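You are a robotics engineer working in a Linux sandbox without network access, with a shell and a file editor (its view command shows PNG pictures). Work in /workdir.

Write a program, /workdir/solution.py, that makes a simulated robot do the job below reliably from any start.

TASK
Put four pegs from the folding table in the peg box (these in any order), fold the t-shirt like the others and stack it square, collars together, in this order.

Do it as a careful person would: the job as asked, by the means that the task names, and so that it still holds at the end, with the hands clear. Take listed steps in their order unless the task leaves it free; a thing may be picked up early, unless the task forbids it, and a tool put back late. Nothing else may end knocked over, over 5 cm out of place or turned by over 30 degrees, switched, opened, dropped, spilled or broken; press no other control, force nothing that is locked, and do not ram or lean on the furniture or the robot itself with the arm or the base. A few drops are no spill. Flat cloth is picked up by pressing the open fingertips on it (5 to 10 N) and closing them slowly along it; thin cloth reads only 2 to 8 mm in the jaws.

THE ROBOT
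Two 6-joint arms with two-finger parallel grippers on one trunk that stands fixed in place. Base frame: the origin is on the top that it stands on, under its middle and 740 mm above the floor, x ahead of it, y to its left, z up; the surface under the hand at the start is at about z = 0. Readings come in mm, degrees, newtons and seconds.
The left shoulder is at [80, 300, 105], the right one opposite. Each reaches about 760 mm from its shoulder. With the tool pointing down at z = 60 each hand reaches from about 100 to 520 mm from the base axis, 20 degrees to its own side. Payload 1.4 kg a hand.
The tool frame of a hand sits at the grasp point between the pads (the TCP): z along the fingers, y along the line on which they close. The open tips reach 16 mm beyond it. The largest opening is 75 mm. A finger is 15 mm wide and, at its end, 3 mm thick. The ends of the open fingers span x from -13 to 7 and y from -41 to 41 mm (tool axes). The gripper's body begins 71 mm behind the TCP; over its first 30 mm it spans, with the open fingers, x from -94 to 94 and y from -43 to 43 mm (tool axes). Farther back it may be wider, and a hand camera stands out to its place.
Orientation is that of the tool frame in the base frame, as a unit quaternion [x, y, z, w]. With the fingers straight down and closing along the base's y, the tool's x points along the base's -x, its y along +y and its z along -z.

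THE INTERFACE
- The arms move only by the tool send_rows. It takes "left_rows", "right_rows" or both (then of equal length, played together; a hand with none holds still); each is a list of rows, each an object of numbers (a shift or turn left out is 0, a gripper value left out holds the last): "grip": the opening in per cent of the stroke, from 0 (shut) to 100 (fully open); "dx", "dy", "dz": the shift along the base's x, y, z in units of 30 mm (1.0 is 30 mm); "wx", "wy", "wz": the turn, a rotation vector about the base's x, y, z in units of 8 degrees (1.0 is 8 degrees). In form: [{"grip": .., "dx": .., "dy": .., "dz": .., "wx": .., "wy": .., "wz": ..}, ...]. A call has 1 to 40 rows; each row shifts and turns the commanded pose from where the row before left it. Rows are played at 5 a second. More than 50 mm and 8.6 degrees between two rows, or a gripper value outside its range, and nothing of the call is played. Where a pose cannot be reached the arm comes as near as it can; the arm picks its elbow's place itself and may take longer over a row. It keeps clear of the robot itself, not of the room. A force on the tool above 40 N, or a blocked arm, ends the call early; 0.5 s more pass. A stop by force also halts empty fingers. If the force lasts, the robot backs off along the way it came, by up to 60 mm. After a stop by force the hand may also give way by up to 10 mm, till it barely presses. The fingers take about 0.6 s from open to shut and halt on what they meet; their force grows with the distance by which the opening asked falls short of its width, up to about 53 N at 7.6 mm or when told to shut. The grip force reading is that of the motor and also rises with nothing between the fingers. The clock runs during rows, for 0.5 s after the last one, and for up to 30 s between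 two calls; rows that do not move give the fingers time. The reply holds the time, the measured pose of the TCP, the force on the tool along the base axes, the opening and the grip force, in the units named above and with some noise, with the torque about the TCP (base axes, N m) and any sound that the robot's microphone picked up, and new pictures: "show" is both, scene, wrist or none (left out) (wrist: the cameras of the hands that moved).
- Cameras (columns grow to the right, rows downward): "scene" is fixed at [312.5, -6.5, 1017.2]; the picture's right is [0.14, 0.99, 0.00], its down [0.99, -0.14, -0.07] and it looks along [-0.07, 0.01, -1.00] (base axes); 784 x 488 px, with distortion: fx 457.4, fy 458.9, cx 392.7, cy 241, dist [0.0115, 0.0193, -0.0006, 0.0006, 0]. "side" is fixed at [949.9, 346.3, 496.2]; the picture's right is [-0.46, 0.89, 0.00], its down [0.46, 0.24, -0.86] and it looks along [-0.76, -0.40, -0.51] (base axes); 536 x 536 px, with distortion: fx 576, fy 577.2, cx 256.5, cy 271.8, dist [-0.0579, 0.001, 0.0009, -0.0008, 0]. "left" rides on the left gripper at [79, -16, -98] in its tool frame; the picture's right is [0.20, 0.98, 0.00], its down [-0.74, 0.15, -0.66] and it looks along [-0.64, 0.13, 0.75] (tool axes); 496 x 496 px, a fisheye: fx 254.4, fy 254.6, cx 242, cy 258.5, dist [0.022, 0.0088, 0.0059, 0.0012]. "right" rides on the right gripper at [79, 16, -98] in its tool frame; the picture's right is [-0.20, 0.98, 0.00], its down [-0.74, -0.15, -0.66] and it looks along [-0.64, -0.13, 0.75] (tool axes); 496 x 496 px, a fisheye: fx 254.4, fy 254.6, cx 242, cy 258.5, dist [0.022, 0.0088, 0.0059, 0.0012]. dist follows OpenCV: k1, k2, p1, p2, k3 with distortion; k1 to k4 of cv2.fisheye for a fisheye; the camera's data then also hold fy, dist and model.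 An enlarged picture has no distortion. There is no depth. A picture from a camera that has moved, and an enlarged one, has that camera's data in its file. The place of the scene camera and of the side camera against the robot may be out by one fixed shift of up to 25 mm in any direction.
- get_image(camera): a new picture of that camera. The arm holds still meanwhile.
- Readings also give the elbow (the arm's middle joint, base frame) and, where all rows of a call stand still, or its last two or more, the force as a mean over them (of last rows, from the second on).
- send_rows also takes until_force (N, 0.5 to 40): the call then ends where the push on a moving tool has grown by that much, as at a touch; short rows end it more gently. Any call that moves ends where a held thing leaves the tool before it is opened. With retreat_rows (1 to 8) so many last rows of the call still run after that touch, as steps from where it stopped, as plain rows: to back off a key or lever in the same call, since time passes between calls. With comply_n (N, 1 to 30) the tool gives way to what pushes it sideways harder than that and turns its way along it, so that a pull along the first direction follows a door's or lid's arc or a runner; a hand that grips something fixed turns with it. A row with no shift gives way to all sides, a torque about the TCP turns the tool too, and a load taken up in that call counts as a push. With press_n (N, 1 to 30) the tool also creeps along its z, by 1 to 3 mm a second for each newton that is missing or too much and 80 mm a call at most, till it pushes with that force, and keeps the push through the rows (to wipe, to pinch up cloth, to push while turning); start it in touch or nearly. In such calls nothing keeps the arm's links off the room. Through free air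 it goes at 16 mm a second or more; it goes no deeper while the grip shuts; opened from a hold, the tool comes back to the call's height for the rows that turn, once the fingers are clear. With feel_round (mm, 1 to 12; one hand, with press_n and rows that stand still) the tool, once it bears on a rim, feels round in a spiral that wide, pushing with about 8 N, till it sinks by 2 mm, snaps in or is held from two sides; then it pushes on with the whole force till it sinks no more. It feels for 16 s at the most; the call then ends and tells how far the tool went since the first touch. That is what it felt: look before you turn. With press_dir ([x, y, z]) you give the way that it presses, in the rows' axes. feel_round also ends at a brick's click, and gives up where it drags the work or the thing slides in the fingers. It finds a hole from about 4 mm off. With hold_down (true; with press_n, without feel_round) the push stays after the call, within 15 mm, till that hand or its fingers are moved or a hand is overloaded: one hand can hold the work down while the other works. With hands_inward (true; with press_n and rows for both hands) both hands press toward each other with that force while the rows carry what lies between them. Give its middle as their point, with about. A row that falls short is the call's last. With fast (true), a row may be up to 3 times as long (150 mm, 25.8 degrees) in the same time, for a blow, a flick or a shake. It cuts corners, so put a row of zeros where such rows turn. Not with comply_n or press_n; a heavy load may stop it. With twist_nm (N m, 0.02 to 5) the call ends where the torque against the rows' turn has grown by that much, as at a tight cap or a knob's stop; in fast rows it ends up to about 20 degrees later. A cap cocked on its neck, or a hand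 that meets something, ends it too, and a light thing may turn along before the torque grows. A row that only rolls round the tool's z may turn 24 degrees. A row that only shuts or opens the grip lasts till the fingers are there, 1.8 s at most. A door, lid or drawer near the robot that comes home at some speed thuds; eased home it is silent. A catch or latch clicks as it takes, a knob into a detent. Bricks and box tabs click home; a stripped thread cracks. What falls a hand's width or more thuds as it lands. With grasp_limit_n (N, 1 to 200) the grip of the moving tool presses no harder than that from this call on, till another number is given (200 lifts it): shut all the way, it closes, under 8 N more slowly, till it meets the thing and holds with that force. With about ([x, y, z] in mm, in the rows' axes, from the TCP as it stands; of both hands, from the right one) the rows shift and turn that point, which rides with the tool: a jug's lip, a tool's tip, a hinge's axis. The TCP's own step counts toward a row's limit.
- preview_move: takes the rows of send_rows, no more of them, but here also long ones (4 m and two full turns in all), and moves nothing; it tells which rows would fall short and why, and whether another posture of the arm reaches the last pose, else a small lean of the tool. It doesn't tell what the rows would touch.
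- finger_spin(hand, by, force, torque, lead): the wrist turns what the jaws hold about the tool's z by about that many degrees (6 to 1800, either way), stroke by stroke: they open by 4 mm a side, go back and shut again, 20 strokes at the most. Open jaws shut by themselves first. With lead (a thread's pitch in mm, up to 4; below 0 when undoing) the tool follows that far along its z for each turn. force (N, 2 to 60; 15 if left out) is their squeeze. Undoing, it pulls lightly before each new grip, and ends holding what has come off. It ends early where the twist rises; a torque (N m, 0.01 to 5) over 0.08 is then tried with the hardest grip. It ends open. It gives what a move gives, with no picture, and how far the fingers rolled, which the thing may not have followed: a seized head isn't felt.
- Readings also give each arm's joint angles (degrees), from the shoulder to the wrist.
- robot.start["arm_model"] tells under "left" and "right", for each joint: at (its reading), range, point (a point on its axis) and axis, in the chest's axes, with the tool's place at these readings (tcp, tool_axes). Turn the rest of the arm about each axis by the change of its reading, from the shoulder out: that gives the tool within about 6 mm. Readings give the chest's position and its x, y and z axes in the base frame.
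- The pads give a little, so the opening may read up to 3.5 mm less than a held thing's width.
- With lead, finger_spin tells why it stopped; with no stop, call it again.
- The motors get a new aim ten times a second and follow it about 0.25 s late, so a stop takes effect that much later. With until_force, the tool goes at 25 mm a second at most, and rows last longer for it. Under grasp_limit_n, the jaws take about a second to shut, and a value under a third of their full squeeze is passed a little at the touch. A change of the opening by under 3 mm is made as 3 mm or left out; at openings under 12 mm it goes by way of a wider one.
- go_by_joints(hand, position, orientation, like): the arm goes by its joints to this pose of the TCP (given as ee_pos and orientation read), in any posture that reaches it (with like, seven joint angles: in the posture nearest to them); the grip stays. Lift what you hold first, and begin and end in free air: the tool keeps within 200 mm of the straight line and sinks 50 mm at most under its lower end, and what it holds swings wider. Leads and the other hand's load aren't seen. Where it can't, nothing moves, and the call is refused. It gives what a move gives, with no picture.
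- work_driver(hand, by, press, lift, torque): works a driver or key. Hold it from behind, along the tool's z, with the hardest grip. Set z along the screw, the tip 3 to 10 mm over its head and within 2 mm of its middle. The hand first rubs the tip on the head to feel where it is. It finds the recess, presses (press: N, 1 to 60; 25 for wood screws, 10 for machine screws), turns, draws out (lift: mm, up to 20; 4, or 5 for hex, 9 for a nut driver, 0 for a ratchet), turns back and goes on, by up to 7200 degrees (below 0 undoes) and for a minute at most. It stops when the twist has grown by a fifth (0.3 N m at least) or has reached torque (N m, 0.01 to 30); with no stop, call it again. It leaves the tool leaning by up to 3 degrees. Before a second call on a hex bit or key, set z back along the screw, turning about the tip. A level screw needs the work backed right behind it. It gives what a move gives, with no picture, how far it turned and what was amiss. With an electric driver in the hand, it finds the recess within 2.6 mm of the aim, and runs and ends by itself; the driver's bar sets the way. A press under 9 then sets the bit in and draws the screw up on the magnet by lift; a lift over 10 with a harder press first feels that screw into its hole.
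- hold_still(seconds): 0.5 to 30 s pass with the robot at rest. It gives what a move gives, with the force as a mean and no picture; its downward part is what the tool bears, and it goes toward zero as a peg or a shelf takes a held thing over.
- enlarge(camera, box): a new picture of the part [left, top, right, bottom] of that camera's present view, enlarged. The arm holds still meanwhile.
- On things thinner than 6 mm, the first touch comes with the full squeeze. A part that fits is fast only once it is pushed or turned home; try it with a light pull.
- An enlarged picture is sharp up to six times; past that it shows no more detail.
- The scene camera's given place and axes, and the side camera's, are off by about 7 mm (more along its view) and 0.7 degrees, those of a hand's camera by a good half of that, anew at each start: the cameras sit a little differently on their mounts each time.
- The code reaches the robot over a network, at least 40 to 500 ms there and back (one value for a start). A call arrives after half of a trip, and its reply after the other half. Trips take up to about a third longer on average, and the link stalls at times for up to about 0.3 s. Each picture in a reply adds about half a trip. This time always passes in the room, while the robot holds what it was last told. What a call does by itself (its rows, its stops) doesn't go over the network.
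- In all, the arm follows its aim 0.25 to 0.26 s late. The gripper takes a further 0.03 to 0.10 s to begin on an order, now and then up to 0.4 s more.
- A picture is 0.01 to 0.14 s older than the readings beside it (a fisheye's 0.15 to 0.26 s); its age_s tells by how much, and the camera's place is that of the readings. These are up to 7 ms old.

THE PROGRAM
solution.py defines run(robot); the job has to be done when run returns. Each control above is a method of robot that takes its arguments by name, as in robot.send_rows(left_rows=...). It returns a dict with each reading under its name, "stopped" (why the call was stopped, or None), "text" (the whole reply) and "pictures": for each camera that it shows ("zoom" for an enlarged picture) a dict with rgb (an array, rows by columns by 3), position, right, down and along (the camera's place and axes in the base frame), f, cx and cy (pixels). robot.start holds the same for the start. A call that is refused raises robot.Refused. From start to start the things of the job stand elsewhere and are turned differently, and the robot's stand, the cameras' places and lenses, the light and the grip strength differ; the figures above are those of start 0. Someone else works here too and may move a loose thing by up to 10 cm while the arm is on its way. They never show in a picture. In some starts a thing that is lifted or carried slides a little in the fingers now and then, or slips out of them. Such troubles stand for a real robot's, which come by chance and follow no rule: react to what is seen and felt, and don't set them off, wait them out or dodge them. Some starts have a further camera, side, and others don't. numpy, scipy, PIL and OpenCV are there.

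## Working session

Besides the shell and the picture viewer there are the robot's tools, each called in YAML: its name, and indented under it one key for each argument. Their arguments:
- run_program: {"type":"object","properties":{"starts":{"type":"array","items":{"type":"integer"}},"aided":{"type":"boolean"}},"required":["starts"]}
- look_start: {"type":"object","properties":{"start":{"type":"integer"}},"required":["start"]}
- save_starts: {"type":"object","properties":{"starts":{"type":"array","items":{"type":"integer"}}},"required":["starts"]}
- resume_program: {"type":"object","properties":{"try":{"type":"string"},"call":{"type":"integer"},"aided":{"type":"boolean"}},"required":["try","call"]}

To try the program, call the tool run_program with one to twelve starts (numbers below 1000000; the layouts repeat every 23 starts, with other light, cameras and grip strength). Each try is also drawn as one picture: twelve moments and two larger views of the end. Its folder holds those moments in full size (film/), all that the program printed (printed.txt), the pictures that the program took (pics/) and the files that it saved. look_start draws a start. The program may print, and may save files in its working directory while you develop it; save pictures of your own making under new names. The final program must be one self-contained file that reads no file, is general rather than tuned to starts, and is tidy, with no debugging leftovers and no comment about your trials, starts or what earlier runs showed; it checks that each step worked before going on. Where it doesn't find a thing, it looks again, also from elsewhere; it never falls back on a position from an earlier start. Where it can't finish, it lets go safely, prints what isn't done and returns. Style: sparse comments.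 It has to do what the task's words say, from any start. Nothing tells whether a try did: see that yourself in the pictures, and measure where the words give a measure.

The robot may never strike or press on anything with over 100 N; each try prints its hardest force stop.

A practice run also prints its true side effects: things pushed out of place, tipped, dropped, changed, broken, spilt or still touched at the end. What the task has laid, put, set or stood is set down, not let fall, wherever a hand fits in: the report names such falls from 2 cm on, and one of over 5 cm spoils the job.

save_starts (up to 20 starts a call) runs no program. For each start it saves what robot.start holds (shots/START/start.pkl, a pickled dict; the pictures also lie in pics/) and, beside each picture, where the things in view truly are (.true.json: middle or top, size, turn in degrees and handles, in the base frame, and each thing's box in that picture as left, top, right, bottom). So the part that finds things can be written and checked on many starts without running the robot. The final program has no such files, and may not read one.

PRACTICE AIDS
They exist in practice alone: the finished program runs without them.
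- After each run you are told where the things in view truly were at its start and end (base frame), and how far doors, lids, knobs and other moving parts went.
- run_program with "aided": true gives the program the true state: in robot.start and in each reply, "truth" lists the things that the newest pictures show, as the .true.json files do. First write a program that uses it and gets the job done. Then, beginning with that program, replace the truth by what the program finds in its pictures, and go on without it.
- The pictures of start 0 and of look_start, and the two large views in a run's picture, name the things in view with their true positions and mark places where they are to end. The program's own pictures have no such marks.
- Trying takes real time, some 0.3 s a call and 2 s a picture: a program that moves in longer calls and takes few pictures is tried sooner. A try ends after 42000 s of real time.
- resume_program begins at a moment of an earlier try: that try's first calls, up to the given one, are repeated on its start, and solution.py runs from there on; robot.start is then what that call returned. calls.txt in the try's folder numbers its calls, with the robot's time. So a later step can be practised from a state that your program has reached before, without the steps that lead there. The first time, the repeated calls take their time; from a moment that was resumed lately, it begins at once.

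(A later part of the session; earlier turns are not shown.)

```bash
cd /workdir && cat src/g_cloth.py src/h_fold.py
```

```text
JAW = 35.0
TURNS = (0, 20, -20, 40, -40, 65, -65, 90)


class Spoilt(Exception):
    """A move with the cloth went wrong; the shirt has to be looked at anew."""


class Cloth:
    """Seeing, pinching and laying the shirt. The stage tells how it was laid last, and held by which points."""

    def __init__(self, bench):
        self.bench, self.rig = bench, bench.rig
        self.frame = self.choose_frame()
        self.stage, self.held = 'heap', {}
        self.print_shows = False
        self.misses = 0

    def choose_frame(self):
        """Where the spread shirt lies clear of pile, table edge and trunk, and within reach of both hands."""
        bench, arms = self.bench, self.rig.arms
        room = depth_in(bench.table & ~filled(rectangle(*bench.pile)) & (GRID[..., 0] > 85))
        seen = View(self.rig.robot.start['pictures']['scene']).moved(self.rig.scene_error).plan()[1].astype(np.float32)
        shirt, swept = along(SHIRT, 30), along(np.array([(90, 240), (400, 200), (460, 0), (400, -200), (90, -240)], float), 30)

        def cost(frame):
            excess = [2 * (20 - sample(room, frame(shirt)).min()), -sample(room, frame(swept)).min()]
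            for hand, arm in arms.items():
                side = SIDE[hand]
                across = frame(40, -140 * side)
                pole = abs(arm.base @ way(heading(across - arm.base) + 90))
                excess += [1.5 * (178 - arm.span(frame(25, 140 * side))), 0.4 * (arm.span(across) - 480), 2 * (120 - pole),
                           0.4 * (arm.span(frame(330, -50 * side)) - 540), 0.7 * (arm.span(frame(470, 140 * side)) - 590)]
            return np.sum(np.maximum(excess, 0) ** 2) + 3 * abs(frame.head) + 600 * (1 - sample(seen, frame(shirt)).mean())

        frames = [Frame((x, y), head) for x in range(108, 205, 8) for y in range(-120, 81, 10) for head in range(-40, 41, 5)]
        best = min(frames, key=cost)
        note('frame', best.origin, best.head, cost(best))  # dev
        return best

    def see(self):
        """The shirt's mask on the table, pieced together from as many pictures as it takes."""
        view = self.bench.look(self.frame([(-30, -300), (-30, 300), (500, 300), (500, -300)]))
        cloth, white, known = np.zeros((3, *GRID.shape[:2]), bool)
        spots = [np.array(spot, float) for spot in SEARCH_SPOTS]
        for attempt in range(10):
            if view is not None:
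                shown, pale, seen = cloth_in(view, self.bench.table)
                seen = grown(seen, -4)
                cloth |= shown & seen & ~known
                white |= pale & seen & ~known
                known |= seen
            mask = ndimage.binary_fill_holes(largest(cloth))
            cut = grown(mask, 6) & ~known & self.bench.table
            if mask.sum() > 3000 and (cut.sum() < 15 or attempt > 4):
                self.print_shows = (white & mask).sum() > 100
                note('mask', np.packbits(mask))  # dev
                return mask
            if attempt == 0:
                view = self.rig.scene_view()
            else:
                view = self.rig.peek(GRID[largest(cut)].mean(0) if mask.sum() > 500 and cut.any() else spots.pop(0), 130)
        raise Failed('the t-shirt was not found')

    def footprint(self, mask):
        """A heap's mask less the table that it merely hides from the scene camera."""
        centre = GRID[mask].mean(0)
        behind = heading(centre - self.rig.robot.start['pictures']['scene']['position'][:2])
        for turn in (0, 100, -100, 180):
            if loose_end(mask)[1] >= 24:
                break
            view = self.rig.peek(centre + 110 * way(behind + turn), 110)
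            if view is not None:
                shown, _, seen = cloth_in(view, self.bench.table)
                carved = largest(mask & (grown(shown, 2) | ~grown(seen, -4)))
                mask = ndimage.binary_fill_holes(carved) if carved.sum() > 0.6 * mask.sum() else mask
        return mask

    def pinches(self, hand, p, closing, strictness=0.3):
        """(cost, waypoint) of the ways to pinch at p, closing as nearly as may be along a heading."""
        return [(0.6 * cost + strictness * abs(turn), w - np.r_[8 * attitude(w)[:2, 2], 0, 0, 0, 0]) for turn in TURNS
                for cost, w in self.bench.grips(hand, p, closing + turn, JAW, 0, (0, 6, -6, 12, -12))]

    def tip_pinches(self, hand, mask, tip):
        into = inward(mask, tip)
        return self.pinches(hand, tip + (18 + 4 * self.misses) * into, heading(into))

    def shortlist(self, hand, options, onward):
        """(cost, path, spheres) of a hand's cheapest pinches that differ and that keep the arm clear."""
        arm, kept, attitudes = self.rig.arms[hand], [], []
        for cost, w in sorted(options, key=lambda option: option[0]):
            R = attitude(w)
            if len(kept) < 30 and all(np.sum(R * other) < 1 + 2 * math.cos(math.radians(9)) for other in attitudes):
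                attitudes.append(R)
                path = [raised(w, 70), w] + onward(hand, w)
                spheres = arm.sweep(path)
                room = min(arm.room(spheres), self.bench.headroom(hand, w), self.bench.headroom(hand, path[-1]))
                kept += [(cost + 3 * max(0, 8 - room), path, spheres)] if room > -3 else []
        return kept

    def choose(self, options, onward=lambda hand, w: []):
        """The paths, from above the pinch on, of the best pinches that the hands can make together; else None."""
        def cost(both):
            gap = gaps_between(both[0][2], both[1][2]).min() if len(both) > 1 else 99
            return sum(option[0] for option in both) + 3 * max(0, 14 - gap) + 6 * max(0, 4 - gap)

        lists = [self.shortlist(hand, found, onward) for hand, found in options.items()]
        ranked, refused = [(cost(both), both) for both in itertools.product(*lists)], []
        for _ in range(min(14, len(ranked))):
            _, both = min(ranked, key=lambda r: r[0] + 12 * sum(option is other for option in r[1] for other in refused))
            ranked = [r for r in ranked if r[1] is not both]
            paths = {hand: option[1] for hand, option in zip(options, both)}
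            note('try', cost(both), [option[0] for option in both])  # dev
            if self.rig.can_follow(paths):
                return paths
            refused += both
        return None

    def pinch(self, paths, creep=None, jaw=JAW):
        """Presses the open fingertips on the cloth and closes them slowly, shifting by creep meanwhile."""
        rig = self.rig
        grips = {hand: path[1] for hand, path in paths.items()}
        note('pinch', grips)  # dev
        rig.park([hand for hand in HANDS if hand not in grips])
        if not rig.travel({hand: path[0] for hand, path in paths.items()}, opening=jaw):
            raise Spoilt('the arms did not get to the cloth')
        rig.move({h: [raised(w, w[2] + 24), raised(w, w[2] - 9 - 2 * self.misses)] for h, w in grips.items()}, speed=[150, 58])
        lacking = {h: np.clip(8 - (rig.pos(h)[2] - rig.aim[h][2]), 0, 8) for h in grips}
        note('lacking', lacking, {h: rig.pos(h) - w[:3] for h, w in grips.items()})  # dev
        rig.play({h: [rig.here(h, rig.aim[h][2] - lacking[h] + wiggle, share * creep[h] if creep else (0, 0))
                      for share, wiggle in ((0, -1.2), (0.3, 0), (0.55, -1.2), (0.8, 0), (1, -1.2))] for h in grips},
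                 {1: 0.77 * jaw, 2: 0.55 * jaw, 3: 12, 4: 0})
        if not self.holding(grips):
            self.misses = min(self.misses + 1, 3)
            self.let_go(grips)
            raise Spoilt('a pinch came up empty')
        self.misses = 0
        self.stage = 'heap'

    def holding(self, hands):
        return all(self.rig.width(hand) > 0.4 for hand in hands)

    def let_go(self, hands, shifts=None, speed=20):
        rig, shifts = self.rig, shifts or dict.fromkeys(hands, (0, 0))
        rig.move({h: [rig.here(h, rig.aim[h][2] + rise, shifts[h]) for rise in (0, 20, 55)] for h in hands},
                 speed=[speed, 60, 200], opening=[26, None, None])

    def carry(self, paths, speed=230.0, **options):
        """Moves the held cloth; after a slip or a stop one hand lays it out."""
        if self.rig.move(paths, speed, **options) and self.holding(paths):
            return
        note('carry failed', self.rig.last['text'][:200])  # dev
        held = [hand for hand in paths if self.holding([hand])]
        for hand in paths:
            if hand not in held[:1]:
                self.let_go([hand])
                self.rig.park([hand])
        if held:
            self.draw_out(held[0], held[0], 'rough')
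        raise Spoilt('the cloth slipped or the arm was stopped')

    def over(self, hand, p, z, yaw=None):
        az = self.rig.arms[hand].radial(p)
        return waypoint(p, z, az if yaw is None else az + np.clip(yaw - az, -95, 95))

    def draw_out(self, hand, side, stage):
        """Lifts the shirt clear and lays it out long, with the held point toward a side."""
        rig = self.rig
        start, end = self.frame(np.array([(55, -190), (345, 235)] if hand == side else [(345, -220), (95, 210)]) * (1, SIDE[side]))
        here = rig.aim[hand]
        rig.move({hand: [raised(here, max(here[2], 130)), self.over(hand, (here[:2] * 3 + start) / 4, max(here[2], 400)),
                         self.over(hand, start, 560)]}, 320)
        if self.holding([hand]):
            rig.move({hand: [self.over(hand, start, 520), self.over(hand, end + 0.06 * (start - end), 50), self.over(hand, end, 24)]},
                     [230, 230, 110])
        if self.holding([hand]):
            self.stage, self.held = stage, {side: end}
        self.let_go([hand])

    def lay_line(self, mask, tip, side, stage='line'):
        options = {hand: self.tip_pinches(hand, mask, tip) for hand in HANDS}
        for hand in sorted(HANDS, key=lambda h: min((cost for cost, _ in options[h]), default=999)):
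            paths = self.choose({hand: options[hand]})
            if paths:
                self.pinch(paths)
                return self.draw_out(hand, side, stage)
        self.stage = 'heap'
        raise Spoilt('the tip is out of reach')

    def lay_pair(self, mask, tips, stage):
        """Hangs the shirt taut from two tips and lays it toward the trunk."""
        rig, frame = self.rig, self.frame
        drop, widest, step = (410, 300, 12) if stage == 'hem' else (345, 480, 24)
        paths = self.choose({hand: self.tip_pinches(hand, mask, tips[hand]) for hand in HANDS})
        if paths is None:
            side = min(HANDS, key=lambda hand: np.abs(frame.of(tips[hand]) - (200, 0)).max())
            return self.lay_line(mask, tips[side], side)
        grips = {hand: path[1] for hand, path in paths.items()}
        span = grips['left'][:2] - grips['right'][:2]
        gap, turn = float(np.linalg.norm(span)) - 10, wrap(frame.head + 90 - heading(span))

        def both(s, z):
            return {h: self.over(h, frame(s, SIDE[h] * gap / 2), z, grips[h][3] + turn) for h in HANDS}

        def fits(s, z):
            return all(rig.arms[h].fitted(w) is not None and rig.arms[h].room(rig.arms[h].sweep(w)) > 4 for h, w in both(s, z).items())

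        self.pinch(paths)
        self.carry({h: [rig.here(h, 120), both(290, drop + 60)[h]] for h in HANDS}, 300)
        slack = gap - dist(rig.pos('left'), rig.pos('right'))
        while gap + step < widest:
            gap += step
            self.carry(both(290, drop + 60))
            lag = gap - dist(rig.pos('left'), rig.pos('right')) - slack
            note('stretch', gap, lag, slack)  # dev
            if lag > 7:
                gap -= lag
                break
        near = next((s for s in range(25, 200, 5) if fits(s, 22)), 200)
        far = next((s for s in range(near + drop + 90, 200, -5) if fits(s, drop + 25)), 200)
        note('lay', gap, near, far)  # dev
        stations = (far, drop + 25), (near + 45, 50), (near, 22)
        self.carry({h: [both(*station)[h] for station in stations] for h in HANDS}, [260, 230, 110])
        self.let_go(HANDS)
        self.stage, self.held = stage, {h: w[:2] for h, w in both(near, 0).items()}

    def held_tip(self, mask, side, away):
        """The tip of the outline by which the shirt was held on a side."""
        rim = outline(mask)
        offsets = np.linalg.norm(rim - self.held[side], axis=1)
        close = rim[offsets < offsets.min() + 35]
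        return close[np.argmax(np.linalg.norm(close - away, axis=1))]

    def open_further(self, mask):
        """One step from a heap by way of a line, the diagonal and the sleeves to a shirt laid by its hem."""
        if self.stage == 'heap':
            mask = self.footprint(mask)
            tip, lobe = loose_end(mask)
            note('lobe', tip, lobe)  # dev
            return self.lay_line(mask, tip, 'right', 'line' if lobe >= 17 else 'rough')
        if self.stage in ('rough', 'line'):
            side, = self.held
            tip = farthest(mask, self.held[side])
            if self.stage == 'rough':
                return self.lay_line(mask, tip, OTHER[side])
            return self.lay_pair(mask, {side: self.held_tip(mask, side, tip), OTHER[side]: tip}, 'diagonal')
        hem = find_hem(mask, self.frame.head + 180, 9 if self.stage == 'sleeves' else 5)
        if hem:
            lead = (hem[1] - hem[2]) @ self.frame.axes[1]
            swap = self.print_shows if abs(lead) < 130 else lead < 0
            return self.lay_pair(mask, dict(zip(HANDS, hem[:0:-1] if swap else hem[1:])), 'hem')
        rim = outline(mask)
        tip = rim[np.argmax(self.frame.of(rim)[:, 0])]
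        side = max(HANDS, key=lambda hand: dist(self.held[hand], tip))
        if self.stage == 'sleeves':
            return self.lay_line(mask, tip, OTHER[side])
        if self.print_shows:
            return self.lay_line(mask, tip, side)
        return self.lay_pair(mask, {side: self.held_tip(mask, side, tip), OTHER[side]: tip}, 'sleeves')

    def spread(self):
        """Opens the shirt out on its front, with the collar away from the trunk. Returns its mask and hem frame."""
        repeats = 0
        for _ in range(18):
            mask = self.see()
            note('stage', self.stage, self.print_shows)  # dev
            try:
                if self.stage != 'hem':
                    self.open_further(mask)
                    continue
                hem = find_hem(mask, self.frame.head, 7.5)
                if hem and abs(wrap(hem[0].head - self.frame.head)) < 30 and not self.print_shows:
                    fit = register(mask, hem[0])
                    body, sleeves = flaws(mask, fit)
                    note('open', body, sleeves, fit.origin, fit.head)  # dev
                    if body < 18 + 4 * repeats and sleeves < 12 + 20 * repeats and dist(fit.origin, self.frame.origin) < 60:
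                        return mask, fit
                    repeats += 1
                    if repeats % 2:
                        self.lay_pair(mask, dict(zip(HANDS, hem[1:])), 'hem')
                        continue
                corner = self.held_tip(mask, 'left' if self.print_shows else 'right', self.frame(200, 0))
                self.lay_line(mask, corner, 'right')
            except Spoilt as trouble:
                note('spoilt', trouble)  # dev
        raise Failed('the t-shirt could not be spread out')


def closing_way(w, toward):
    """The level direction in which the jaws close, on the side of a given direction."""
    line = unit(attitude(w)[:2, 1])
    return line * math.copysign(1, line @ toward)


class Folder(Cloth):
    """Folds the spread shirt like those on the pile."""
    style = dict(corner=90, end=(0, 35, 16, 64), sweep=9)  # dev

    def turn_over(self, options, line, insides, thickness, jaw=JAW, sweep=9):
        """Carries a flap across a fold line, given as a frame that heads the way the flap goes."""
        def creep(hand, w):
            return (jaw / 2 - 2) * closing_way(w, insides[hand])

        def arc(hand, w):
            s, u = line.of(w[:2] + creep(hand, w))
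            path = [waypoint(line(s * math.cos(a) - thickness * a / math.pi, u),
                             w[2] + (14 - 0.62 * s) * math.sin(a) + (thickness + 4) * a / math.pi, w[3], w[4:])
                    for a in np.radians((30, 65, 100, 135, 160, 180))]
            end = self.rig.arms[hand].within(path[-1])
            return path[:-1] + [raised(end, thickness + 4 + tip_drop(end, 26))]

        paths = self.choose(options, arc)
        if paths is None:
            self.misses += 1
            raise Spoilt('the flap is out of reach')
        self.pinch(paths, {h: creep(h, path[1]) for h, path in paths.items()}, jaw)
        self.carry({h: path[2:] for h, path in paths.items()}, [130, 190, 190, 190, 150, 90], rest=1)
        note('turned', {h: self.rig.pos(h) - p[-1][:3] for h, p in paths.items()})  # dev
        self.let_go(paths, dict.fromkeys(paths, sweep * line.axes[0]), 20 + sweep)

    def fold_side(self, mask, hem, hand, half_width):
        side, rim = SIDE[hand], outline(mask)
        s, u = hem.of(rim).T * [[1], [side]]
        sleeve = rim[np.argmax(np.where(s > 240, u - 0.15 * np.abs(s - 345), -999))]
        into = inward(mask, sleeve)
        corner = np.array([s[(u > 90) & (u < 125)].min(), side * np.percentile(u[(s < 110) & (u > 130)], 70)])
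        across, inset = hem.head - 90 * side, 17 + 4 * self.misses
        turn = self.style['corner']
        shift = np.array([19, -(inset - 9 * (turn == 0)) * side])
        options = {hand: self.pinches(hand, sleeve + (inset + 2) * into, across, 0.6),
                   OTHER[hand]: self.pinches(OTHER[hand], hem(corner + shift), hem.head - turn * side, 0.6)}
        insides = {hand: into, OTHER[hand]: way(hem.head - 45 * side)}
        self.turn_over(options, Frame(hem(0, side * half_width), across), insides, 6)

    def end_pinches(self, mask, strip):
        """Pinches for both corners of the far end of a strip."""
        turn, jaw, inset, offset = self.style['end']
        s, u = strip.of(outline(mask)).T
        middle, options = np.mean(np.percentile(u[s > s.max() - 130], (3, 97))), {}
        for hand in HANDS:
            across = middle + offset * SIDE[hand]
            p = strip(s[np.abs(u - across - 8 * SIDE[hand]) < 6].max() - inset - 4 * self.misses, across)
            options[hand] = self.pinches(hand, p, strip.head + turn * SIDE[hand], 1.2)
        return options

    def fold_end(self, mask, strip, line):
        across = Frame(strip(line, 0), strip.head + 180)
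        insides = {h: way(strip.head - 135 * SIDE[h]) for h in HANDS}
        self.turn_over(self.end_pinches(mask, strip), across, insides, 12, self.style['end'][1], self.style['sweep'])

    def insist(self, step):
        """Repeats a step for as long as its pinch comes up empty and the shirt stays as it was."""
        while True:
            try:
                return step(self.see())
            except Spoilt:
                if not 0 < self.misses < 3:
                    raise

    def fold_sides(self):
        """Returns the frame of the strip, in the middle of its hem."""
        half = self.bench.pile[3] / 2 + 2
        mask, hem = self.spread()
        self.fold_side(mask, hem, 'left', half - 7)

        def second(mask):
            fit = register(mask, hem, (-200, 60))
            s, u = fit.of(outline(mask)).T
            edge = np.median(u[(s > 70) & (s < 370) & (u > 0)])
            note('left folded', fit.origin, fit.head, edge, u.max())  # dev
            self.fold_side(mask, fit, 'right', half - 7 - np.clip(edge - half, -12, 12) / 2)
            return fit

        hem = self.insist(second)
        mask = self.see()
        centre, yaw, long, wide = measure_packet(mask)
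        note('strip', centre, yaw, long, wide)  # dev
        yaw = hem.head + wrap(yaw - hem.head, 180)
        return mask, Frame(centre + (long / 2 - SHIRT_LENGTH) * way(yaw), yaw), wide
```

```bash
cd /workdir && cat src/i_pile.py src/j_stack.py src/exp8.py src/exp9.py src/devlog.py
```

```text
TIP_HEIGHT = 7.0


def spin(deg):
    return np.exp(1j * np.radians(deg))


def level(z):
    """Complex numbers as points of the table."""
    return np.stack([np.real(z), np.imag(z)], -1)


def fingertip(p, yaw, lean):
    """The waypoint that has the shut fingertips at p, low enough for the pile's bottom shirt."""
    w = waypoint(p, 0, yaw, lean)
    w[:3] = at(p - 14 * attitude(w)[:2, 2], TIP_HEIGHT + tip_drop(w, 0))
    return w


class Pile:
    """The pile of folded shirts, which a fingertip pushes into reach of both hands and back. Its frame heads for the fold."""

    def __init__(self, bench):
        self.bench, self.rig = bench, bench.rig
        centre, collar, self.length, self.width = bench.pile
        self.home = self.frame = Frame(centre, wrap(collar + 180))
        self.top = PILE_TOP
        self.note_cloth(np.zeros(GRID.shape[:2], bool))
        self.sides, self.slants, self.turns, self.lengths, backs, asides = np.array(list(self.strokes())).T
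        self.contacts = spin(self.sides) * (1j * asides - backs)

    def strokes(self):
        """Pushes on a side that move the pile along an arc: the slanted force's lever sets the bend."""
        for side, slant, bend, length in itertools.product((0, 90, 180, 270), (0, -15, 15), (0, -0.13, 0.13, -0.26, 0.26), (25, 55, 95, 145)):
            back = (self.width if side % 180 else self.length) / 2 + 9
            aside = -(math.radians(bend) * 90 ** 2 + back * way(slant)[1]) / way(slant)[0]
            if abs(aside) < 62:
                yield side, slant, bend * length, length, back, aside

    def note_cloth(self, mask):
        self.cloth, self.free = mask, depth_in(self.bench.table & ~mask)

    def mask(self, view):
        table = self.bench.table
        mask = pile_mask(view, table)[0]
        if self.top == PILE_TOP:
            return mask
        blue = shirt_mask(view, table, PILE_TOP + 4)
        return blue | mask if (grown(blue, 6) & mask).any() and (mask & ~grown(blue, 60)).sum() < 50 else blue

    def locate(self, before=None):
        """Measures where the pile lies, given where it is expected and where it was."""
        loaded, known = self.top > PILE_TOP, [self.frame, before or self.frame]
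        spots = [known[0].origin, known[1].origin, self.home.origin]
        view = self.bench.look()
        for radius in (150, 200, 170, 220, 170, 220, 0):
            mask = self.mask(view) if view else None
            if view and mask.sum() > 6000 and (grown(mask, 6) & ~view.plan(PILE_TOP)[1]).sum() < 60:
                centre, yaw, length, width = measure_packet(mask)
                note('pile at', centre, yaw, length, width, self.frame)  # dev
                if dist((length, width), (self.length, self.width)) < (60 if loaded else 18):
                    guess = min(known, key=lambda frame: dist(frame.origin, centre)).head
                    self.frame = Frame(centre, guess + wrap(yaw - guess, 90 if loaded else 180))
                    self.bench.pile = centre, self.frame.head + 180, self.length, self.width
                    return
            if radius:
                spots = [GRID[mask].mean(0)] + spots if view and mask.sum() > 2500 else spots
                view = self.rig.peek(spots[0], radius)
                spots = spots[1:] + spots[:1]
        raise Failed('the pile was lost from sight')

    def room(self, centre, head):
        """How far the pile stays off the table's edge and the cloth, at poses with complex centres."""
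        ring = along(rectangle(np.zeros(2), 0, self.length, self.width)[[0, 1, 2, 3, 0]], 55) @ (1, 1j)
        return sample(self.free, level(centre[..., None] + spin(head)[..., None] * ring)).min(-1)

    def pushed(self, centre, head, share=1.0):
        """The poses to which a share of each stroke leads."""
        turns = share * self.turns
        return centre + share * self.lengths * spin(head + self.sides + self.slants + turns / 2), head + turns

    def strain(self, centre, head):
        """How far each stroke's contact lies beyond what each arm reaches with ease."""
        tip = centre + spin(head) * self.contacts
        out = np.array([tip - complex(*arm.base) for arm in self.rig.arms.values()])
        angle = np.abs(np.angle(spin(head + self.sides) / out, deg=True))
        reach = np.interp(angle, (60, 90, 120, 150, 180), (715, 680, 600, 490, 400) if self.top == PILE_TOP else (715, 640, 550, 440, 360))
        return np.maximum(np.maximum(np.abs(out) - reach, 270 - np.abs(out)), 250 - np.abs(tip))

    def plan(self, excesses):
        """The strokes that begin the best series of pushes to a pose where no excess is left, the best first."""
        centre, head, spent = np.array([[complex(*self.frame.origin)]]), np.array([[self.frame.head]]), np.zeros((1, 1))
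        first = np.arange(len(self.sides))[None]
        ratings = np.full(first.size, np.inf)
        for _ in range(6):
            end = self.pushed(centre, head)
            strain = np.maximum(self.strain(centre, head), self.strain(*end)).min(0)
            landing = sample(self.free, level(centre + spin(head) * (self.contacts - 26 * spin(self.sides))))
            spent = spent + 10 + 0.02 * self.lengths + 0.08 * (np.abs(self.turns) + np.abs(self.slants)) + np.interp(strain, (-30, 0, 30, 300), (0, 4, 60, 9000))
            spent = spent + 3 * np.maximum(10 - np.minimum(self.room(*end), self.room(*self.pushed(centre, head, 0.5))), 0) + np.maximum(15 - landing, 0)
            total = (spent + np.maximum(np.array(excesses(*end)) + 14, 0).sum(0)).ravel()
            first = np.broadcast_to(first, spent.shape).ravel()
            np.minimum.at(ratings, first, total)
            order = np.argsort(total)[:6000]
            cells = np.c_[level(end[0].ravel()[order]) // 22, end[1].ravel()[order] // 9]
            kept = order[np.sort(np.unique(cells, axis=0, return_index=True)[1])[:150]]
            centre, head, spent, first = (values.ravel()[kept, None] for values in (*end, spent, first))
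        note('plan', np.sort(ratings)[:3])  # dev
        return np.argsort(ratings)

    def clearance(self, hand, w, frame):
        """How far the gripper stays off the table, the cloth on it and the pile."""
        points = self.rig.arms[hand].shell(w)
        beside = (np.abs(frame.of(points[:, :2])) - (self.length / 2 + 4, self.width / 2 + 4)).max(1)
        return min((points[:, 2] - 6 - 16 * sample(self.cloth, points)).min(), np.maximum(beside, points[:, 2] - self.top - 3).min())

    def pushers(self, hand, contacts, frames):
        """(cost, hand, path) of the ways to lead the fingertips through contacts, which head the way of the push."""
        arm = self.rig.arms[hand]
        for ahead, roll in itertools.product((5, 20, 35), range(-120, 121, 30)):
            path = []
            for contact in contacts:
                az = arm.radial(contact.origin)
                ways = (fingertip(contact.origin, az + roll, ahead * contact.axes[0] + extra * way(az)) for extra in sorted(range(-30, 70, 5), key=abs))
                path += itertools.islice((w for w in ways if arm.margin(w) > 3.5), 1)
            room = min(map(self.clearance, [hand] * len(path), path, frames)) if len(path) == len(contacts) else -99
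            if room > -2:
                lean = max(math.hypot(*w[4:]) for w in path)
                yield 0.5 * lean - 3 * min(room, 10) + 0.02 * abs(roll) + 3 * max(0, 8 - arm.room(arm.sweep(path))), hand, path

    def push(self, stroke):
        """Makes a stroke with a fingertip just off the table; returns whether an arm can."""
        rig, start = self.rig, (complex(*self.frame.origin), self.frame.head)
        poses = [[values[stroke] for values in self.pushed(*start, share)] for share in (0, 0, 0.33, 0.67, 1, 1)]
        frames = [Frame(level(centre), head) for centre, head in poses]
        contacts = [Frame(f(level(self.contacts[stroke] - gap * spin(self.sides[stroke]))), f.head + self.sides[stroke])
                    for f, gap in zip(frames, (26, 0, 0, 0, 0, 20))]
        able = [hand for hand, strain in zip(HANDS, self.strain(*start)[:, stroke]) if strain < 40]
        for _, hand, path in sorted((o for h in able for o in self.pushers(h, contacts, frames)), key=lambda o: o[0])[:6:2]:
            if rig.can_follow({hand: [raised(path[0], 110)] + path}):
                note('push', hand, self.sides[stroke], self.slants[stroke], self.turns[stroke], self.lengths[stroke], self.frame, frames[-1], path[1], path[-2])  # dev
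                rig.park([OTHER[hand]])
                rig.travel({hand: raised(path[0], 110)}, opening=0)
                rig.move({hand: [raised(path[0], path[0][2] + rise) for rise in (25, -TIP_HEIGHT - 12)]}, speed=[170, 70], rest=1)
                floor = np.clip(rig.pos(hand)[2] - path[0][2] + TIP_HEIGHT, -12, 8)
                note('floor', floor)  # dev
                if rig.move({hand: [raised(w, w[2] + floor) for w in path]}, speed=[60, 70, 100, 100, 100, 100]):
                    self.frame = frames[-1]
                note('pushed', rig.pos(hand) - rig.aim[hand][:3])  # dev
                rig.move({hand: rig.here(hand, 150)})
                return True
        return False

    def slide(self, excesses):
        """Pushes the pile till none of the excesses of its pose is above zero. Returns the largest that is left."""
        for pushes in itertools.count():
            before = self.frame
            left = np.max(excesses(np.array([complex(*before.origin)]), np.array([before.head])))
            note('left', left)  # dev
            if left < 0 or pushes == 12 or not any(map(self.push, self.plan(excesses)[:25])):
                return left
            self.locate(before)

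    def off_home(self, centre, head):
        return [np.abs(centre - complex(*self.home.origin)) - 24, 2 * (np.abs(head - self.home.head) - 12)]

    def out_of_reach(self, centre, head):
        """By how much a pose of the pile keeps both hands from laying a shirt on it."""
        excesses = [24 - self.room(centre, head), 3 * (np.abs(head + 12) - 34)]
        for hand, arm in self.rig.arms.items():
            fold, collar = (np.abs(centre + spin(head) * complex(s, 64 * SIDE[hand]) - complex(*arm.base))
                            for s in (self.length / 2 - 15, -self.length / 2 - 20))
            excesses += [fold - 615, collar - 580, 255 - collar]
        return excesses


class Stacker(Folder):
    """Brings the folded shirt onto the pile."""

    def __init__(self, bench):
        super().__init__(bench)
        self.pile = Pile(bench)

    def packet(self, mask, head):
        """Frame in the middle of the folded shirt, heading for the fold, with its length and width."""
        yaw = head + wrap(measure_packet(mask)[1] - head, 90)
        low, high = np.percentile(Frame((0, 0), yaw).of(GRID[mask]), (0.3, 99.7), axis=0)
        return Frame(Frame((0, 0), yaw)((low + high) / 2), yaw), *(high - low + CELL)

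    def station(self, hand, w, source, goal, s, z):
        """The waypoint that has a hand's fingertips, which pinched at w by a source frame, at s and z by a goal frame."""
        arm = self.rig.arms[hand]
        fit = arm.within(waypoint(goal(s, source.of(w[:2])[1]), z + 8, w[3] + goal.head - source.head,
                                  rot_z(goal.head - source.head)[:2, :2] @ w[4:]))
        down = attitude(fit)[:, 2]
        return arm.within(raised(fit - np.r_[10 * down[:2], 0, 0, 0, 0], z + tip_drop(fit, 4)))

    def fold_onto(self, mask, strip):
        """Hangs the strip by its collar end, lays its lower half on the pile and folds the upper half back over it."""
        goal, top, half = self.pile.frame, PILE_TOP, self.pile.length / 2 + 3
        jaw, sweep = self.style['end'][1], self.style['sweep']

        def creep(hand, w):
            return (jaw / 2 - 2) * closing_way(w, way(strip.head - 135 * SIDE[hand]))

        def course(hand, w):
            held = w + np.r_[creep(hand, w), 0, 0, 0, 0]
            s = strip.of(held[:2])[0]
            end = SHIRT_LENGTH - s - 14 - half
            free = half - end + 14
            stations = [(strip, s - 40, 70), (strip, s - 190, 290), (strip, s - 270, 440), (goal, -half - 15, top + free + 2 * half + 15),
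                        (goal, 0, top + free + half), (goal, half + 8, top + free - 8),
                        (goal, 0, top + 12 + free - half), (goal, end + 25, top + 42), (goal, end, top + 16)]
            return [self.station(hand, held, strip, *station) for station in stations]

        paths = self.choose(self.end_pinches(mask, strip), course)
        if paths is None:
            raise Spoilt('the pile is out of reach')
        self.pinch(paths, {h: creep(h, path[1]) for h, path in paths.items()}, jaw)
        self.carry({h: p[2:6] for h, p in paths.items()}, [150, 230, 230, 200], rest=2)
        self.snap()  # dev
        self.carry({h: p[6:8] for h, p in paths.items()}, 190)
        self.snap()  # dev
        self.carry({h: p[8:] for h, p in paths.items()}, [190, 170, 90], rest=1)
        note('laid', {h: self.rig.pos(h) - p[-1][:3] for h, p in paths.items()})  # dev
        self.snap()  # dev
        self.let_go(paths, dict.fromkeys(paths, -sweep * goal.axes[0]), 20 + sweep)

    def snap(self):  # dev
        self.rig.call('get_image', camera='side' if 'side' in self.rig.robot.start['pictures'] else 'scene')  # dev

    def transfer(self, mask, packet, long, hang):
        goal, top, half = self.pile.frame, PILE_TOP, self.pile.length / 2

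        def course(hand, w):
            s = packet.of(w[:2])[0] - 14
            end = s + (long / 2 - half) * -0.0
            if hang:
                stations = [(packet, s + 5, 40), (packet, s + 20, 155), (packet, s + 20, long + 40), (goal, -half - 20, long + top),
                            (goal, -half - 15, long + top - 40), (goal, -10, top + 90), (goal, end - 25, top + 30), (goal, end, top + 10)]
            else:
                stations = [(packet, s + 10, 35), (goal, -half - 25, top + 25), (goal, -40, top + 20), (goal, end, top + 10)]
            return [self.station(hand, w, packet, *station) for station in stations]

        self.style = dict(self.style, end=(0, 35, 16, 64))
        paths = self.choose(self.end_pinches(mask, packet), course)
        if paths is None:
            raise Spoilt('the pile is out of reach')
        self.pinch(paths, {h: 14 * closing_way(p[1], -packet.axes[0]) for h, p in paths.items()})
        if hang:
            self.carry({h: p[2:6] for h, p in paths.items()}, [130, 200, 220, 200])
            self.snap()  # dev
            self.carry({h: p[6:] for h, p in paths.items()}, [120, 170, 150, 90], rest=1)
        else:
            self.carry({h: p[2:] for h, p in paths.items()}, [100, 130, 130, 120], rest=1)
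        note('laid', {h: self.rig.pos(h) - p[-1][:3] for h, p in paths.items()})  # dev
        self.let_go(paths, dict.fromkeys(paths, 9 * goal.axes[0]))

def truth_now(rig):
    T={}
    for e in _LOG[::-1]:
        if e[0] in('get_image','enlarge'):
            for t in e[2].get('truth') or []: T.setdefault(t['name'],t)
            break
    return T
def record(c,tag,p=None,radius=150):
    rig=c.rig
    if p is not None: rig.peek(np.array(p,float),radius)
    T=truth_now(rig)
    note('TRUTH',tag,_N[0],[(n[:10],t['centre'],t.get('size'),t.get('yaw')) for n,t in T.items() if 'shirt' in n])
def checkpoint(c,tag):
    c.rig.park(); B=c.bench; rig=c.rig
    _LOG.append(('state',dict(tag=tag,call=_N[0],errors={h:rig.arms[h].errors for h in HANDS},scene_error=rig.scene_error,homes=rig.homes,limits=B.limits,pile=B.pile,box=B.box,box_home=B.box_home,
        home=(c.pile.home.origin,c.pile.home.head),frame=(c.frame.origin,c.frame.head),stage=c.stage,held=c.held,aim=dict(rig.aim),sent=dict(rig.sent)),{}))
    note('CHECKPOINT',tag,_N[0])
def run(robot):
    T0=time.time()
    try:
        rig=Rig(robot); B=Bench(rig); B.survey()
        try: B.stow_pegs(); B.clear_box()
        except Failed as e: note('FAILED',e); print(e)
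        c=Stacker(B); P=c.pile; short=P.home.origin[0]>620
        key=min(VARIANTS,key=lambda k:dist(k,P.home.origin)); var,c.style=VARIANTS[key]; note('VARIANT',var,c.style,time.time()-T0)
        checkpoint(c,'heap'); spread=c.spread; further=c.open_further
        def timed(mask):
            if time.time()-T0>50*60: raise Failed('time')
            return further(mask)
        def spread2():
            r=spread(); checkpoint(c,'spread'); note('TIME',time.time()-T0); return r
        c.open_further=timed; c.spread=spread2
        try:
            for attempt in range(3):
                try: mask,strip,wide=c.fold_sides(); break
                except Spoilt as e: note('SPOILT',e)
            else: raise Failed('folds')
            checkpoint(c,'strip'); record(c,'strip',strip(300,0),150)
            if var!='i':
                c.insist(lambda m:c.fold_end(m,strip,SHIRT_LENGTH-P.length-3))
                mask=c.see(); pk,long,wide=c.packet(mask,strip.head); note('packet',pk,long,wide,time.time()-T0); checkpoint(c,'packet'); record(c,'packet',pk.origin)
            P.cloth=grown(mask,4); P.locate()
            goal=c.landing() if var=='i' else c.landing(640,pk(long/2+150,0))
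            note('slid',P.slide(goal,25),P.frame); record(c,'slid'); checkpoint(c,'slid')
            c.insist((lambda m:c.fold_onto(m,strip)) if var=='i' else lambda m:c.transfer(m,pk,long,var=='H'))
            checkpoint(c,'stacked'); record(c,'stacked',P.frame.origin); P.top=62; P.cloth[:]=False; P.locate()
        except (Failed,Spoilt) as e: note('FAILED',e); print(e)
        if dist(P.frame.origin,P.home.origin)>30 or abs(P.frame.head-P.home.head)>12:
            if short: note('back1',P.slide(Frame(P.home(0,-90),P.home.head),30),P.frame)
            note('back',P.slide(P.home,25),P.frame); record(c,'back',P.frame.origin)
        B.restore_box(); B.look(); note('END',time.time()-T0)
    except Exception as e:
        import traceback; note(traceback.format_exc()); print(repr(e)[:100])
    finally: dump(robot)
def V(var,corner,end,sweep): return var,dict(corner=corner,end=end,sweep=sweep)
VARIANTS={(452,347):V('i',90,(0,35,16,64),9),(358,371):V('i',0,(0,35,16,64),35),(491,451):V('i',90,(90,35,10,64),9),(424,407):V('i',0,(90,24,10,66),25),
 (416,447):V('i',90,(45,35,14,72),25),(460,422):V('i',0,(0,26,11,64),25),(363,375):V('i',90,(90,24,12,66),9),(314,374):V('i',0,(45,26,11,74),9),
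 (681,-121):V('H',90,(0,35,16,64),35),(710,-77):V('D',0,(90,24,10,66),25),(691,-65):V('D',90,(45,35,14,72),25),(720,-133):V('H',0,(0,26,11,64),25)}

def truth_now(rig):
    T={}
    for e in _LOG[::-1]:
        if e[0] in('get_image','enlarge'):
            for t in e[2].get('truth') or []: T.setdefault(t['name'],t)
            break
    return T
_locate=Pile.locate
def _loc(self,before=None):
    _locate(self,before)
    note('TRUTH',self.frame,[(n[7],t['centre'],t['yaw']-90) for n,t in truth_now(self.rig).items() if 'folded' in n])
Pile.locate=_loc
def run(robot):
    T0=time.time()
    try:
        rig=Rig(robot); B=Bench(rig); B.survey()
        try: B.stow_pegs(); B.clear_box()
        except Failed as e: note('FAILED',e); print(e)
        c=Stacker(B); P=c.pile
        m=c.see(); tip,_=loose_end(m); centre=GRID[m].mean(0)
        for hand in ('right','left'):
            paths=c.choose({hand:c.pinches(hand,centre+0.3*(tip-centre),0,0.1)})
            if paths: break
        c.pinch(paths)
        rig.move({hand:[c.over(hand,centre,420),c.over(hand,(190,0),420),c.over(hand,(190,0),60)]},300); c.let_go([hand]); rig.park()
        P.note_cloth(c.see()|filled(rectangle(c.frame(105,0),c.frame.head,230,190)))
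        P.locate()
        note('RESULT out',P.slide(P.out_of_reach),P.frame,time.time()-T0)
        note('RESULT back',P.slide(P.off_home),P.frame,P.home,time.time()-T0)
    except Exception as e:
        import traceback; note(traceback.format_exc()); print(repr(e)[:100])
    finally: dump(robot)


import pickle, time
_LOG = []
_F = []
def _fmt(x):
    if isinstance(x, np.ndarray): return np.round(x, 1).tolist()
    if isinstance(x, (float, np.floating)): return round(float(x), 2)
    if isinstance(x, (list, tuple)): return [_fmt(y) for y in x]
    if isinstance(x, Frame): return _fmt([x.origin, x.head])
    if isinstance(x, dict): return {k: _fmt(y) for k, y in x.items()}
    return x
def note(*a):
    if not _F: _F.append(open('log.txt', 'w'))
    print(*(['mask'] if a[0] == 'mask' else [_fmt(x) for x in a]), file=_F[0], flush=True)
    if not str(a[0]).startswith('  #'): _LOG.append(('note', tuple(repr(x) if isinstance(x, (Exception, Frame)) else x for x in a), {}))
_call = Rig.call
_N = [0]
def _logged(self, name, **kw):
    t = time.time()
    r = _call(self, name, **kw)
    _N[0] += 1
    notes = [l[:170] for l in r['text'].split('\n') if not l.startswith(('left_', 'right_', 'chest', 'time', 'left joints', 'right joints', 'taken', 'stops so far'))]
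    hands = [h for h in HANDS if h + '_rows' in kw and h + '_ee_pos' in r]
    st = ' '.join(f"{h[0]}{np.round(self.pos(h)).astype(int).tolist()} w{r[h+'_width']} F{np.round(r[h+'_ft_force']).astype(int).tolist()}" for h in hands)
    n = len(kw[hands[0] + '_rows']) if hands else kw.get('camera', '')
    note(f"  #{_N[0]} t={r.get('time')} +{time.time()-t:.0f}s {name} {n} {st}", *notes)
    for x in r.get('truth') or []:
        if x['name'] == 'blue t-shirt' and name != 'preview_move' and r.get('pictures'): note('  # shirt', np.array(x['own_corners']).astype(int).tolist(), x['neck'], x['lies_open'])
    _LOG.append((name, kw, dict(r, call=_N[0], errors={h: self.arms[h].errors.copy() for h in HANDS}, scene_error=self.scene_error.copy(), aim={h: self.aim[h].copy() for h in HANDS},
                 reading={h: self.reading(h) for h in HANDS}, widths={h: self.width(h) for h in HANDS})))
    return r
Rig.call = _logged
def dump(robot):
    with open('log.pkl', 'wb') as f: pickle.dump((robot.start, _LOG), f)
```

```bash
cd /workdir && cat tmp/edit.py tmp/common.py tmp/pic.py tmp/chair.py tmp/strip.py; cat sim/t13.py; cat sim/t9.py; ls runs | tr '\n' ' ' | cut -c1-2500
```

```text
def edit(p,*pairs):
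    p='/workdir/'+p; s=open(p).read()
    for a,b in pairs:
        if isinstance(a,tuple): a=s[s.index(a[0]):s.index(a[1],s.index(a[0])+1) if a[1] else None]
        assert s.count(a)==1,(p,s.count(a),a)
        s=s.replace(a,b)
    open(p,'w').write(s)
import pickle,cv2,numpy as np,json
def load(s): return pickle.load(open(f'/workdir/shots/{s}/start.pkl','rb'))
def truth(s,c='scene'): return json.load(open(f'/workdir/shots/{s}/pics/000_{c}.true.json'))['things']
def project(cam,P):
    P=np.asarray(P,float); d=P-np.asarray(cam['position'])
    x=d@np.asarray(cam['right']); y=d@np.asarray(cam['down']); z=d@np.asarray(cam['along'])
    k=cam.get('dist'); fy=cam.get('fy',cam['f'])
    if cam.get('model')=='fisheye':
        r=np.hypot(x,y)+1e-9; t=np.arctan2(r,z); t2=t*t
        s=t*(1+t2*(k[0]+t2*(k[1]+t2*(k[2]+t2*k[3]))))/r; a=x*s; b=y*s
    else:
        z=np.maximum(z,1e-3); a=x/z; b=y/z
        if k is not None:
            r2=np.minimum(a*a+b*b,2); g=1+r2*(k[0]+r2*(k[1]+r2*k[4]))
            a,b=a*g+2*k[2]*a*b+k[3]*(r2+2*a*a), b*g+k[2]*(r2+2*b*b)+2*k[3]*a*b
    return np.stack([cam['f']*a+cam['cx'],fy*b+cam['cy']],-1)
def top(cam,z=0,x0=-100,x1=1000,y0=-700,y1=700,res=2.):
    xs=np.arange(x1,x0,-res); ys=np.arange(y1,y0,-res)
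    X,Y=np.meshgrid(xs,ys,indexing='ij'); uv=project(cam,np.stack([X,Y,np.full_like(X,z)],-1)).astype(np.float32)
    return cv2.remap(cam['rgb'],uv[...,0],uv[...,1],cv2.INTER_LINEAR)
def runlog(run,s): return pickle.load(open(f'/workdir/runs/{run}_start{s}/log.pkl','rb'))
def sheet(ims,cols,path='/workdir/tmp/a.png',h=None):
    h=h or ims[0].shape[0]; ims=[cv2.resize(i,(int(round(i.shape[1]*h/i.shape[0])),h),interpolation=cv2.INTER_AREA) for i in ims]
    rows=[np.hstack(ims[i:i+cols]) for i in range(0,len(ims),cols)]; w=max(r.shape[1] for r in rows)
    cv2.imwrite(path,np.vstack([np.pad(r,((0,0),(0,w-r.shape[1]),(0,0))) for r in rows])[:,:,::-1])
def label(im,t):
    im=np.ascontiguousarray(im).copy(); cv2.putText(im,str(t),(4,18),0,0.6,(255,255,0),2); return im
import os
for _f in ('a','b'):
    if os.path.exists(f'/workdir/tmp/{_f}.png'): os.remove(f'/workdir/tmp/{_f}.png')
from lib import *
from v2 import view_of
import functools
@functools.lru_cache(4)
def rl(run,s): return runlog(run,s)
def entry(run,s,call): return next(e for e in rl(run,s)[1] if e[0]!='note' and e[2].get('call')==call)
def raw(run,s,call):
    e=entry(run,s,call); return label(next(iter(e[2]['pictures'].values()))['rgb'],f'{s}:{call}')
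def top(run,s,call,box=(110,620,-280,280),z=4,res=1.0):
    e=entry(run,s,call); v=view_of(e[2],e[1]['camera']); X,Y=np.meshgrid(np.arange(box[1],box[0],-res),np.arange(box[3],box[2],-res),indexing='ij')
    im=cv2.remap(v.picture['rgb'],v.pixels(np.dstack([X,Y,X*0+z])).astype(np.float32),None,cv2.INTER_CUBIC)
    for t in e[2].get('truth') or []:
        if t['name']=='blue t-shirt':
            for p,c in zip(t['own_corners']+[t['neck']],((255,255,0),(255,160,0),(0,255,0),(0,255,255),(255,0,255))):
                q=(int((box[3]-p[1])/res),int((box[1]-p[0])/res)); cv2.circle(im,q,3,c,-1); cv2.putText(im,str(int(p[2])),(q[0]+5,q[1]),0,.4,c,1)
    return label(im,f'{s}:{call}')
def calls(run,s,cam=None): return [(e[2]['call'],e[1]['camera']) for e in rl(run,s)[1] if e[0] in('get_image','enlarge') and (cam is None or e[1]['camera']==cam)]
from pic import *
from common import *
import sys
def views(run,s):
    st,L=rl(run,s); E=[e for e in L if e[0]=='get_image']; last=E[-1][2]
    out=[]
    for e in E:
        r=dict(e[2],errors=last['errors'],scene_error=last['scene_error']); out.append(view_of(r,e[1]['camera']))
    return out
def green(rgb):
    r,g,b=cv2.split(rgb.astype(np.float32)+4); return (g>1.08*r)&(g>1.5*b)
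if __name__=='__main__':
  ims=[]
  for run,s in eval(sys.argv[1]):
    V=views(run,s); short=s%23 in(4,8,10,11,19,22)
    X,Y=np.meshgrid(np.arange(1200,600,-3.),np.arange(500,-400,-3.),indexing='ij') if short else np.meshgrid(np.arange(750,150,-3.),np.arange(1050,150,-3.),indexing='ij')
    row=[]
    for z in (0,100,200,280,340):
        hit=np.zeros(X.shape); n=np.zeros(X.shape); col=np.zeros(X.shape+(3,))
        for v in V[1:16]:
            P=np.dstack([X,Y,X*0+z]); px=v.pixels(P).astype(np.float32); front=((P-v.place)@v.axes[:,2])>0.15*np.linalg.norm(P-v.place,axis=-1)
            ok=(cv2.remap(v.clear,px,None,cv2.INTER_NEAREST)>0)&front
            g=cv2.remap(cv2.dilate(green(v.picture['rgb']).astype(np.uint8),np.ones((3,3))),px,None,cv2.INTER_NEAREST)>0
            hit+=g&ok; n+=ok; col+=cv2.remap(v.picture['rgb'],px,None,1)*ok[...,None]
        sc=hit-0.7*(n-hit); i=np.unravel_index(cv2.GaussianBlur(sc,(0,0),1.5).argmax(),sc.shape); print(s,z,X[i],Y[i],round(sc[i],1),end=' | ')
        if z in(0,200): row.append(label((col/np.maximum(n,1)[...,None]).astype(np.uint8) if z==0 else np.dstack([np.clip(sc*40+60,0,255).astype(np.uint8)]*3),f'{s} z{z}'))
    print(); ims+=row
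  sheet(ims,6)
from cp import *
def masks(run,s):
    out=[]; call=0
    for e in rl(run,s)[1]:
        if e[0] not in('note','state'): call=e[2]['call']
        if e[0]=='note' and e[1][0]=='mask': out.append((call,np.unpackbits(e[1][1])[:GRID.shape[0]*GRID.shape[1]].reshape(GRID.shape[:2]).astype(bool)))
    return out
def notes(run,s,tag): return [e[1][1:] for e in rl(run,s)[1] if e[0]=='note' and e[1][0]==tag]
def widths(m,F,ss):
    su=F.of(GRID[m]); return ' '.join('%4d/%4d'%(su[abs(su[:,0]-k)<3,1].max(),su[abs(su[:,0]-k)<3,1].min()) if (abs(su[:,0]-k)<3).any() else '    -    ' for k in ss)
if __name__=='__main__':
  run=sys.argv[1]
  for s in eval(sys.argv[2]):
    c=cps(run,s); M=masks(run,s)
    if 'strip' not in c: continue
    m=[m for k,m in M if k<=c['strip']['call']]
    lf=notes(run,s,'left folded')[-1]; F=Frame(lf[0],lf[1])
    print('%2d'%s,notes(run,s,'VARIANT')[0][1].get('corner'),'L',widths(m[-2],F,(50,120,210,300,380)).replace('/',' ').split()[::2],'|',widths(m[-1],F,(50,120,210,300,380,400)))
from go import *
from go import _fmt
import itertools
VERB[0]=0
def truepush(P,T,stroke,rng,c):
    # T: true pose (x,y,head); the tip follows the planned path from the measured pose
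    start=(complex(*P.frame.origin),P.frame.head)
    err=complex(*rng.normal(0,4,2)); n=spin(P.sides[stroke])
    pts=[]
    for sh in np.linspace(0,1,40):
        ce,he=(v[stroke] for v in P.pushed(*start,sh)); pts.append(ce+spin(he)*P.contacts[stroke]+err)
    z,h=complex(T[0],T[1]),T[2]; back=-(P.contacts[stroke]/n).real
    pts=list(np.linspace(pts[0]-26*n*spin(start[1]),pts[0],10))+pts
    for a,b in zip(pts,pts[1:]):
        rot=spin(h)*n; q=(b-z)/rot
        if q.real<=-back: continue
        v=(b-a)/rot; x,y=-back,q.imag; D=c*c+x*x+y*y
        vx=((c*c+x*x)*v.real+x*y*v.imag)/D; vy=(x*y*v.real+(c*c+y*y)*v.imag)/D
        if abs(vy)>0.5*vx:
            m=math.copysign(.5,vy); k=v.real/(1-y*(x*m-y)/c/c); vx,vy=k,k*m
        z+=rot*complex(vx,vy); h+=math.degrees((x*vy-y*vx)/c/c)
    return np.array([z.real,z.imag,h])
for n in eval(sys.argv[1]):
  for seed in range(int(sys.argv[2])):
    r,rig,b=setup(n,1,heap='none'); rng=np.random.default_rng(seed+n*7); c=rng.uniform(75,125)
    t=time.time(); S=Stacker(b); P=S.pile; T=[np.r_[P.frame.origin,P.frame.head]]
    fr=S.frame; P.note_cloth(filled(rectangle(fr(105,0),fr.head,230,190)))
    old=P.push; fails=[0]; log=[]
    rig.move=lambda *a,**k:True; rig.travel=lambda *a,**k:True; rig.park=lambda *a,**k:True
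    rig.pos=lambda h:np.zeros(3)
    def push(s):
        f=P.frame; ok=old(s)
        if ok:
            g=P.frame; P.frame=f; T[0]=truepush(P,T[0],s,rng,c); l=[l for l in LOG if l[0]=='push'][-1]
            log.append(f"{l[1][0]}{int(l[2])}/{int(l[5])}/{int(l[4])}:L{max(math.hypot(*l[8][4:]),math.hypot(*l[9][4:])):.0f}")
        else: fails[0]+=1
        return ok
    def locate(before=None): m=T[0]+rng.normal(0,1,3)*(3,3,1.5); P.frame=Frame(m[:2],m[2])
    P.push=push; P.locate=locate
    a=P.slide(P.out_of_reach); out=T[0].copy(); log.append('|')
    P.top=64; P.note_cloth(P.cloth&False); b_=P.slide(P.off_home)
    print(n,f'c{c:.0f}',round(a),np.round(out).astype(int),round(b_),np.round(T[0]-np.r_[P.home.origin,P.home.head]).astype(int),'fails',fails[0],' '.join(log),f'{time.time()-t:.0f}s',flush=True)
from go import *
VERB[0]=1
n=int(sys.argv[1]); r,rig,b=setup(n,1,heap='none'); t=time.time(); c=Stacker(b); c.snap=lambda:None
r.flat(c.frame(25,0),c.frame.head); c.stage='hem'; c.style=dict(corner=int(sys.argv[2]),end=eval(sys.argv[3]),sweep=20)
try:
    mask,strip,wide=c.fold_sides()
    P=c.pile; P.cloth=grown(mask,4); goal=c.landing()
    r.pile=(goal.origin,goal.head+180,219.,181.); m=r.lim.mean(0); d=(r.lim[1]-r.lim[0])/2; r.c.set_obstacles([(*m,0,*d,0),(*r.pile[0],r.pile[1],110,91,42)]); P.frame=goal; P.locate()
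    r.rec=20; c.fold_onto(mask,strip); rig.park(); FILM.append(r.overview(260))
except (Failed,Spoilt) as e: print(repr(e))
print('real',round(time.time()-t)); sheet(FILM,7,'/workdir/tmp/b.png')
if r.film: film(r,side=True,cols=8)
003_start0 004_start0 004_start11 004_start13 004_start2 004_start20 004_start4 004_start6 004_start9 005_start0 005_start11 005_start13 005_start14 005_start16 005_start2 005_start21 005_start3 005_start5 005_start6 005_start7 005_start9 006_start0 006_start1 006_start2 006_start3 006_start4 006_start5 006_start6 006_start7 007_start0 007_start1 007_start10 007_start13 007_start16 007_start19 007_start21 007_start22 007_start3 007_start4 007_start5 007_start8 008_start1 008_start10 008_start13 008_start15 008_start19 008_start2 008_start21 008_start22 008_start4 008_start5 008_start7 008_start8 009_start0 009_start1 009_start11 009_start12 009_start18 009_start19 009_start2 009_start20 009_start4 009_start5 009_start7 009_start8 010_start0 010_start1 010_start11 010_start12 010_start18 010_start19 010_start2 010_start20 010_start4 010_start5 010_start7 010_start8 011_start10 011_start11 011_start19 011_start22 011_start27 011_start31 011_start33 011_start34 011_start4 011_start42 011_start45 011_start8 012_start10 012_start11 012_start19 012_start22 012_start27 012_start31 012_start33 012_start34 012_start4 012_start42 012_start45 012_start8 013_start10 013_start11 013_start19 013_start22 013_start31 013_start34 013_start4 013_start42 013_start45 013_start8 014_start10 014_start11 014_start19 014_start22 014_start31 014_start34 014_start4 014_start42 014_start45 014_start8 015_start10 015_start11 015_start19 015_start22 015_start31 015_start34 015_start4 015_start42 015_start45 015_start8 016_start0 016_start10 016_start11 016_start13 016_start18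 016_start19 016_start2 016_start20 016_start22 016_start4 016_start7 016_start8 
```

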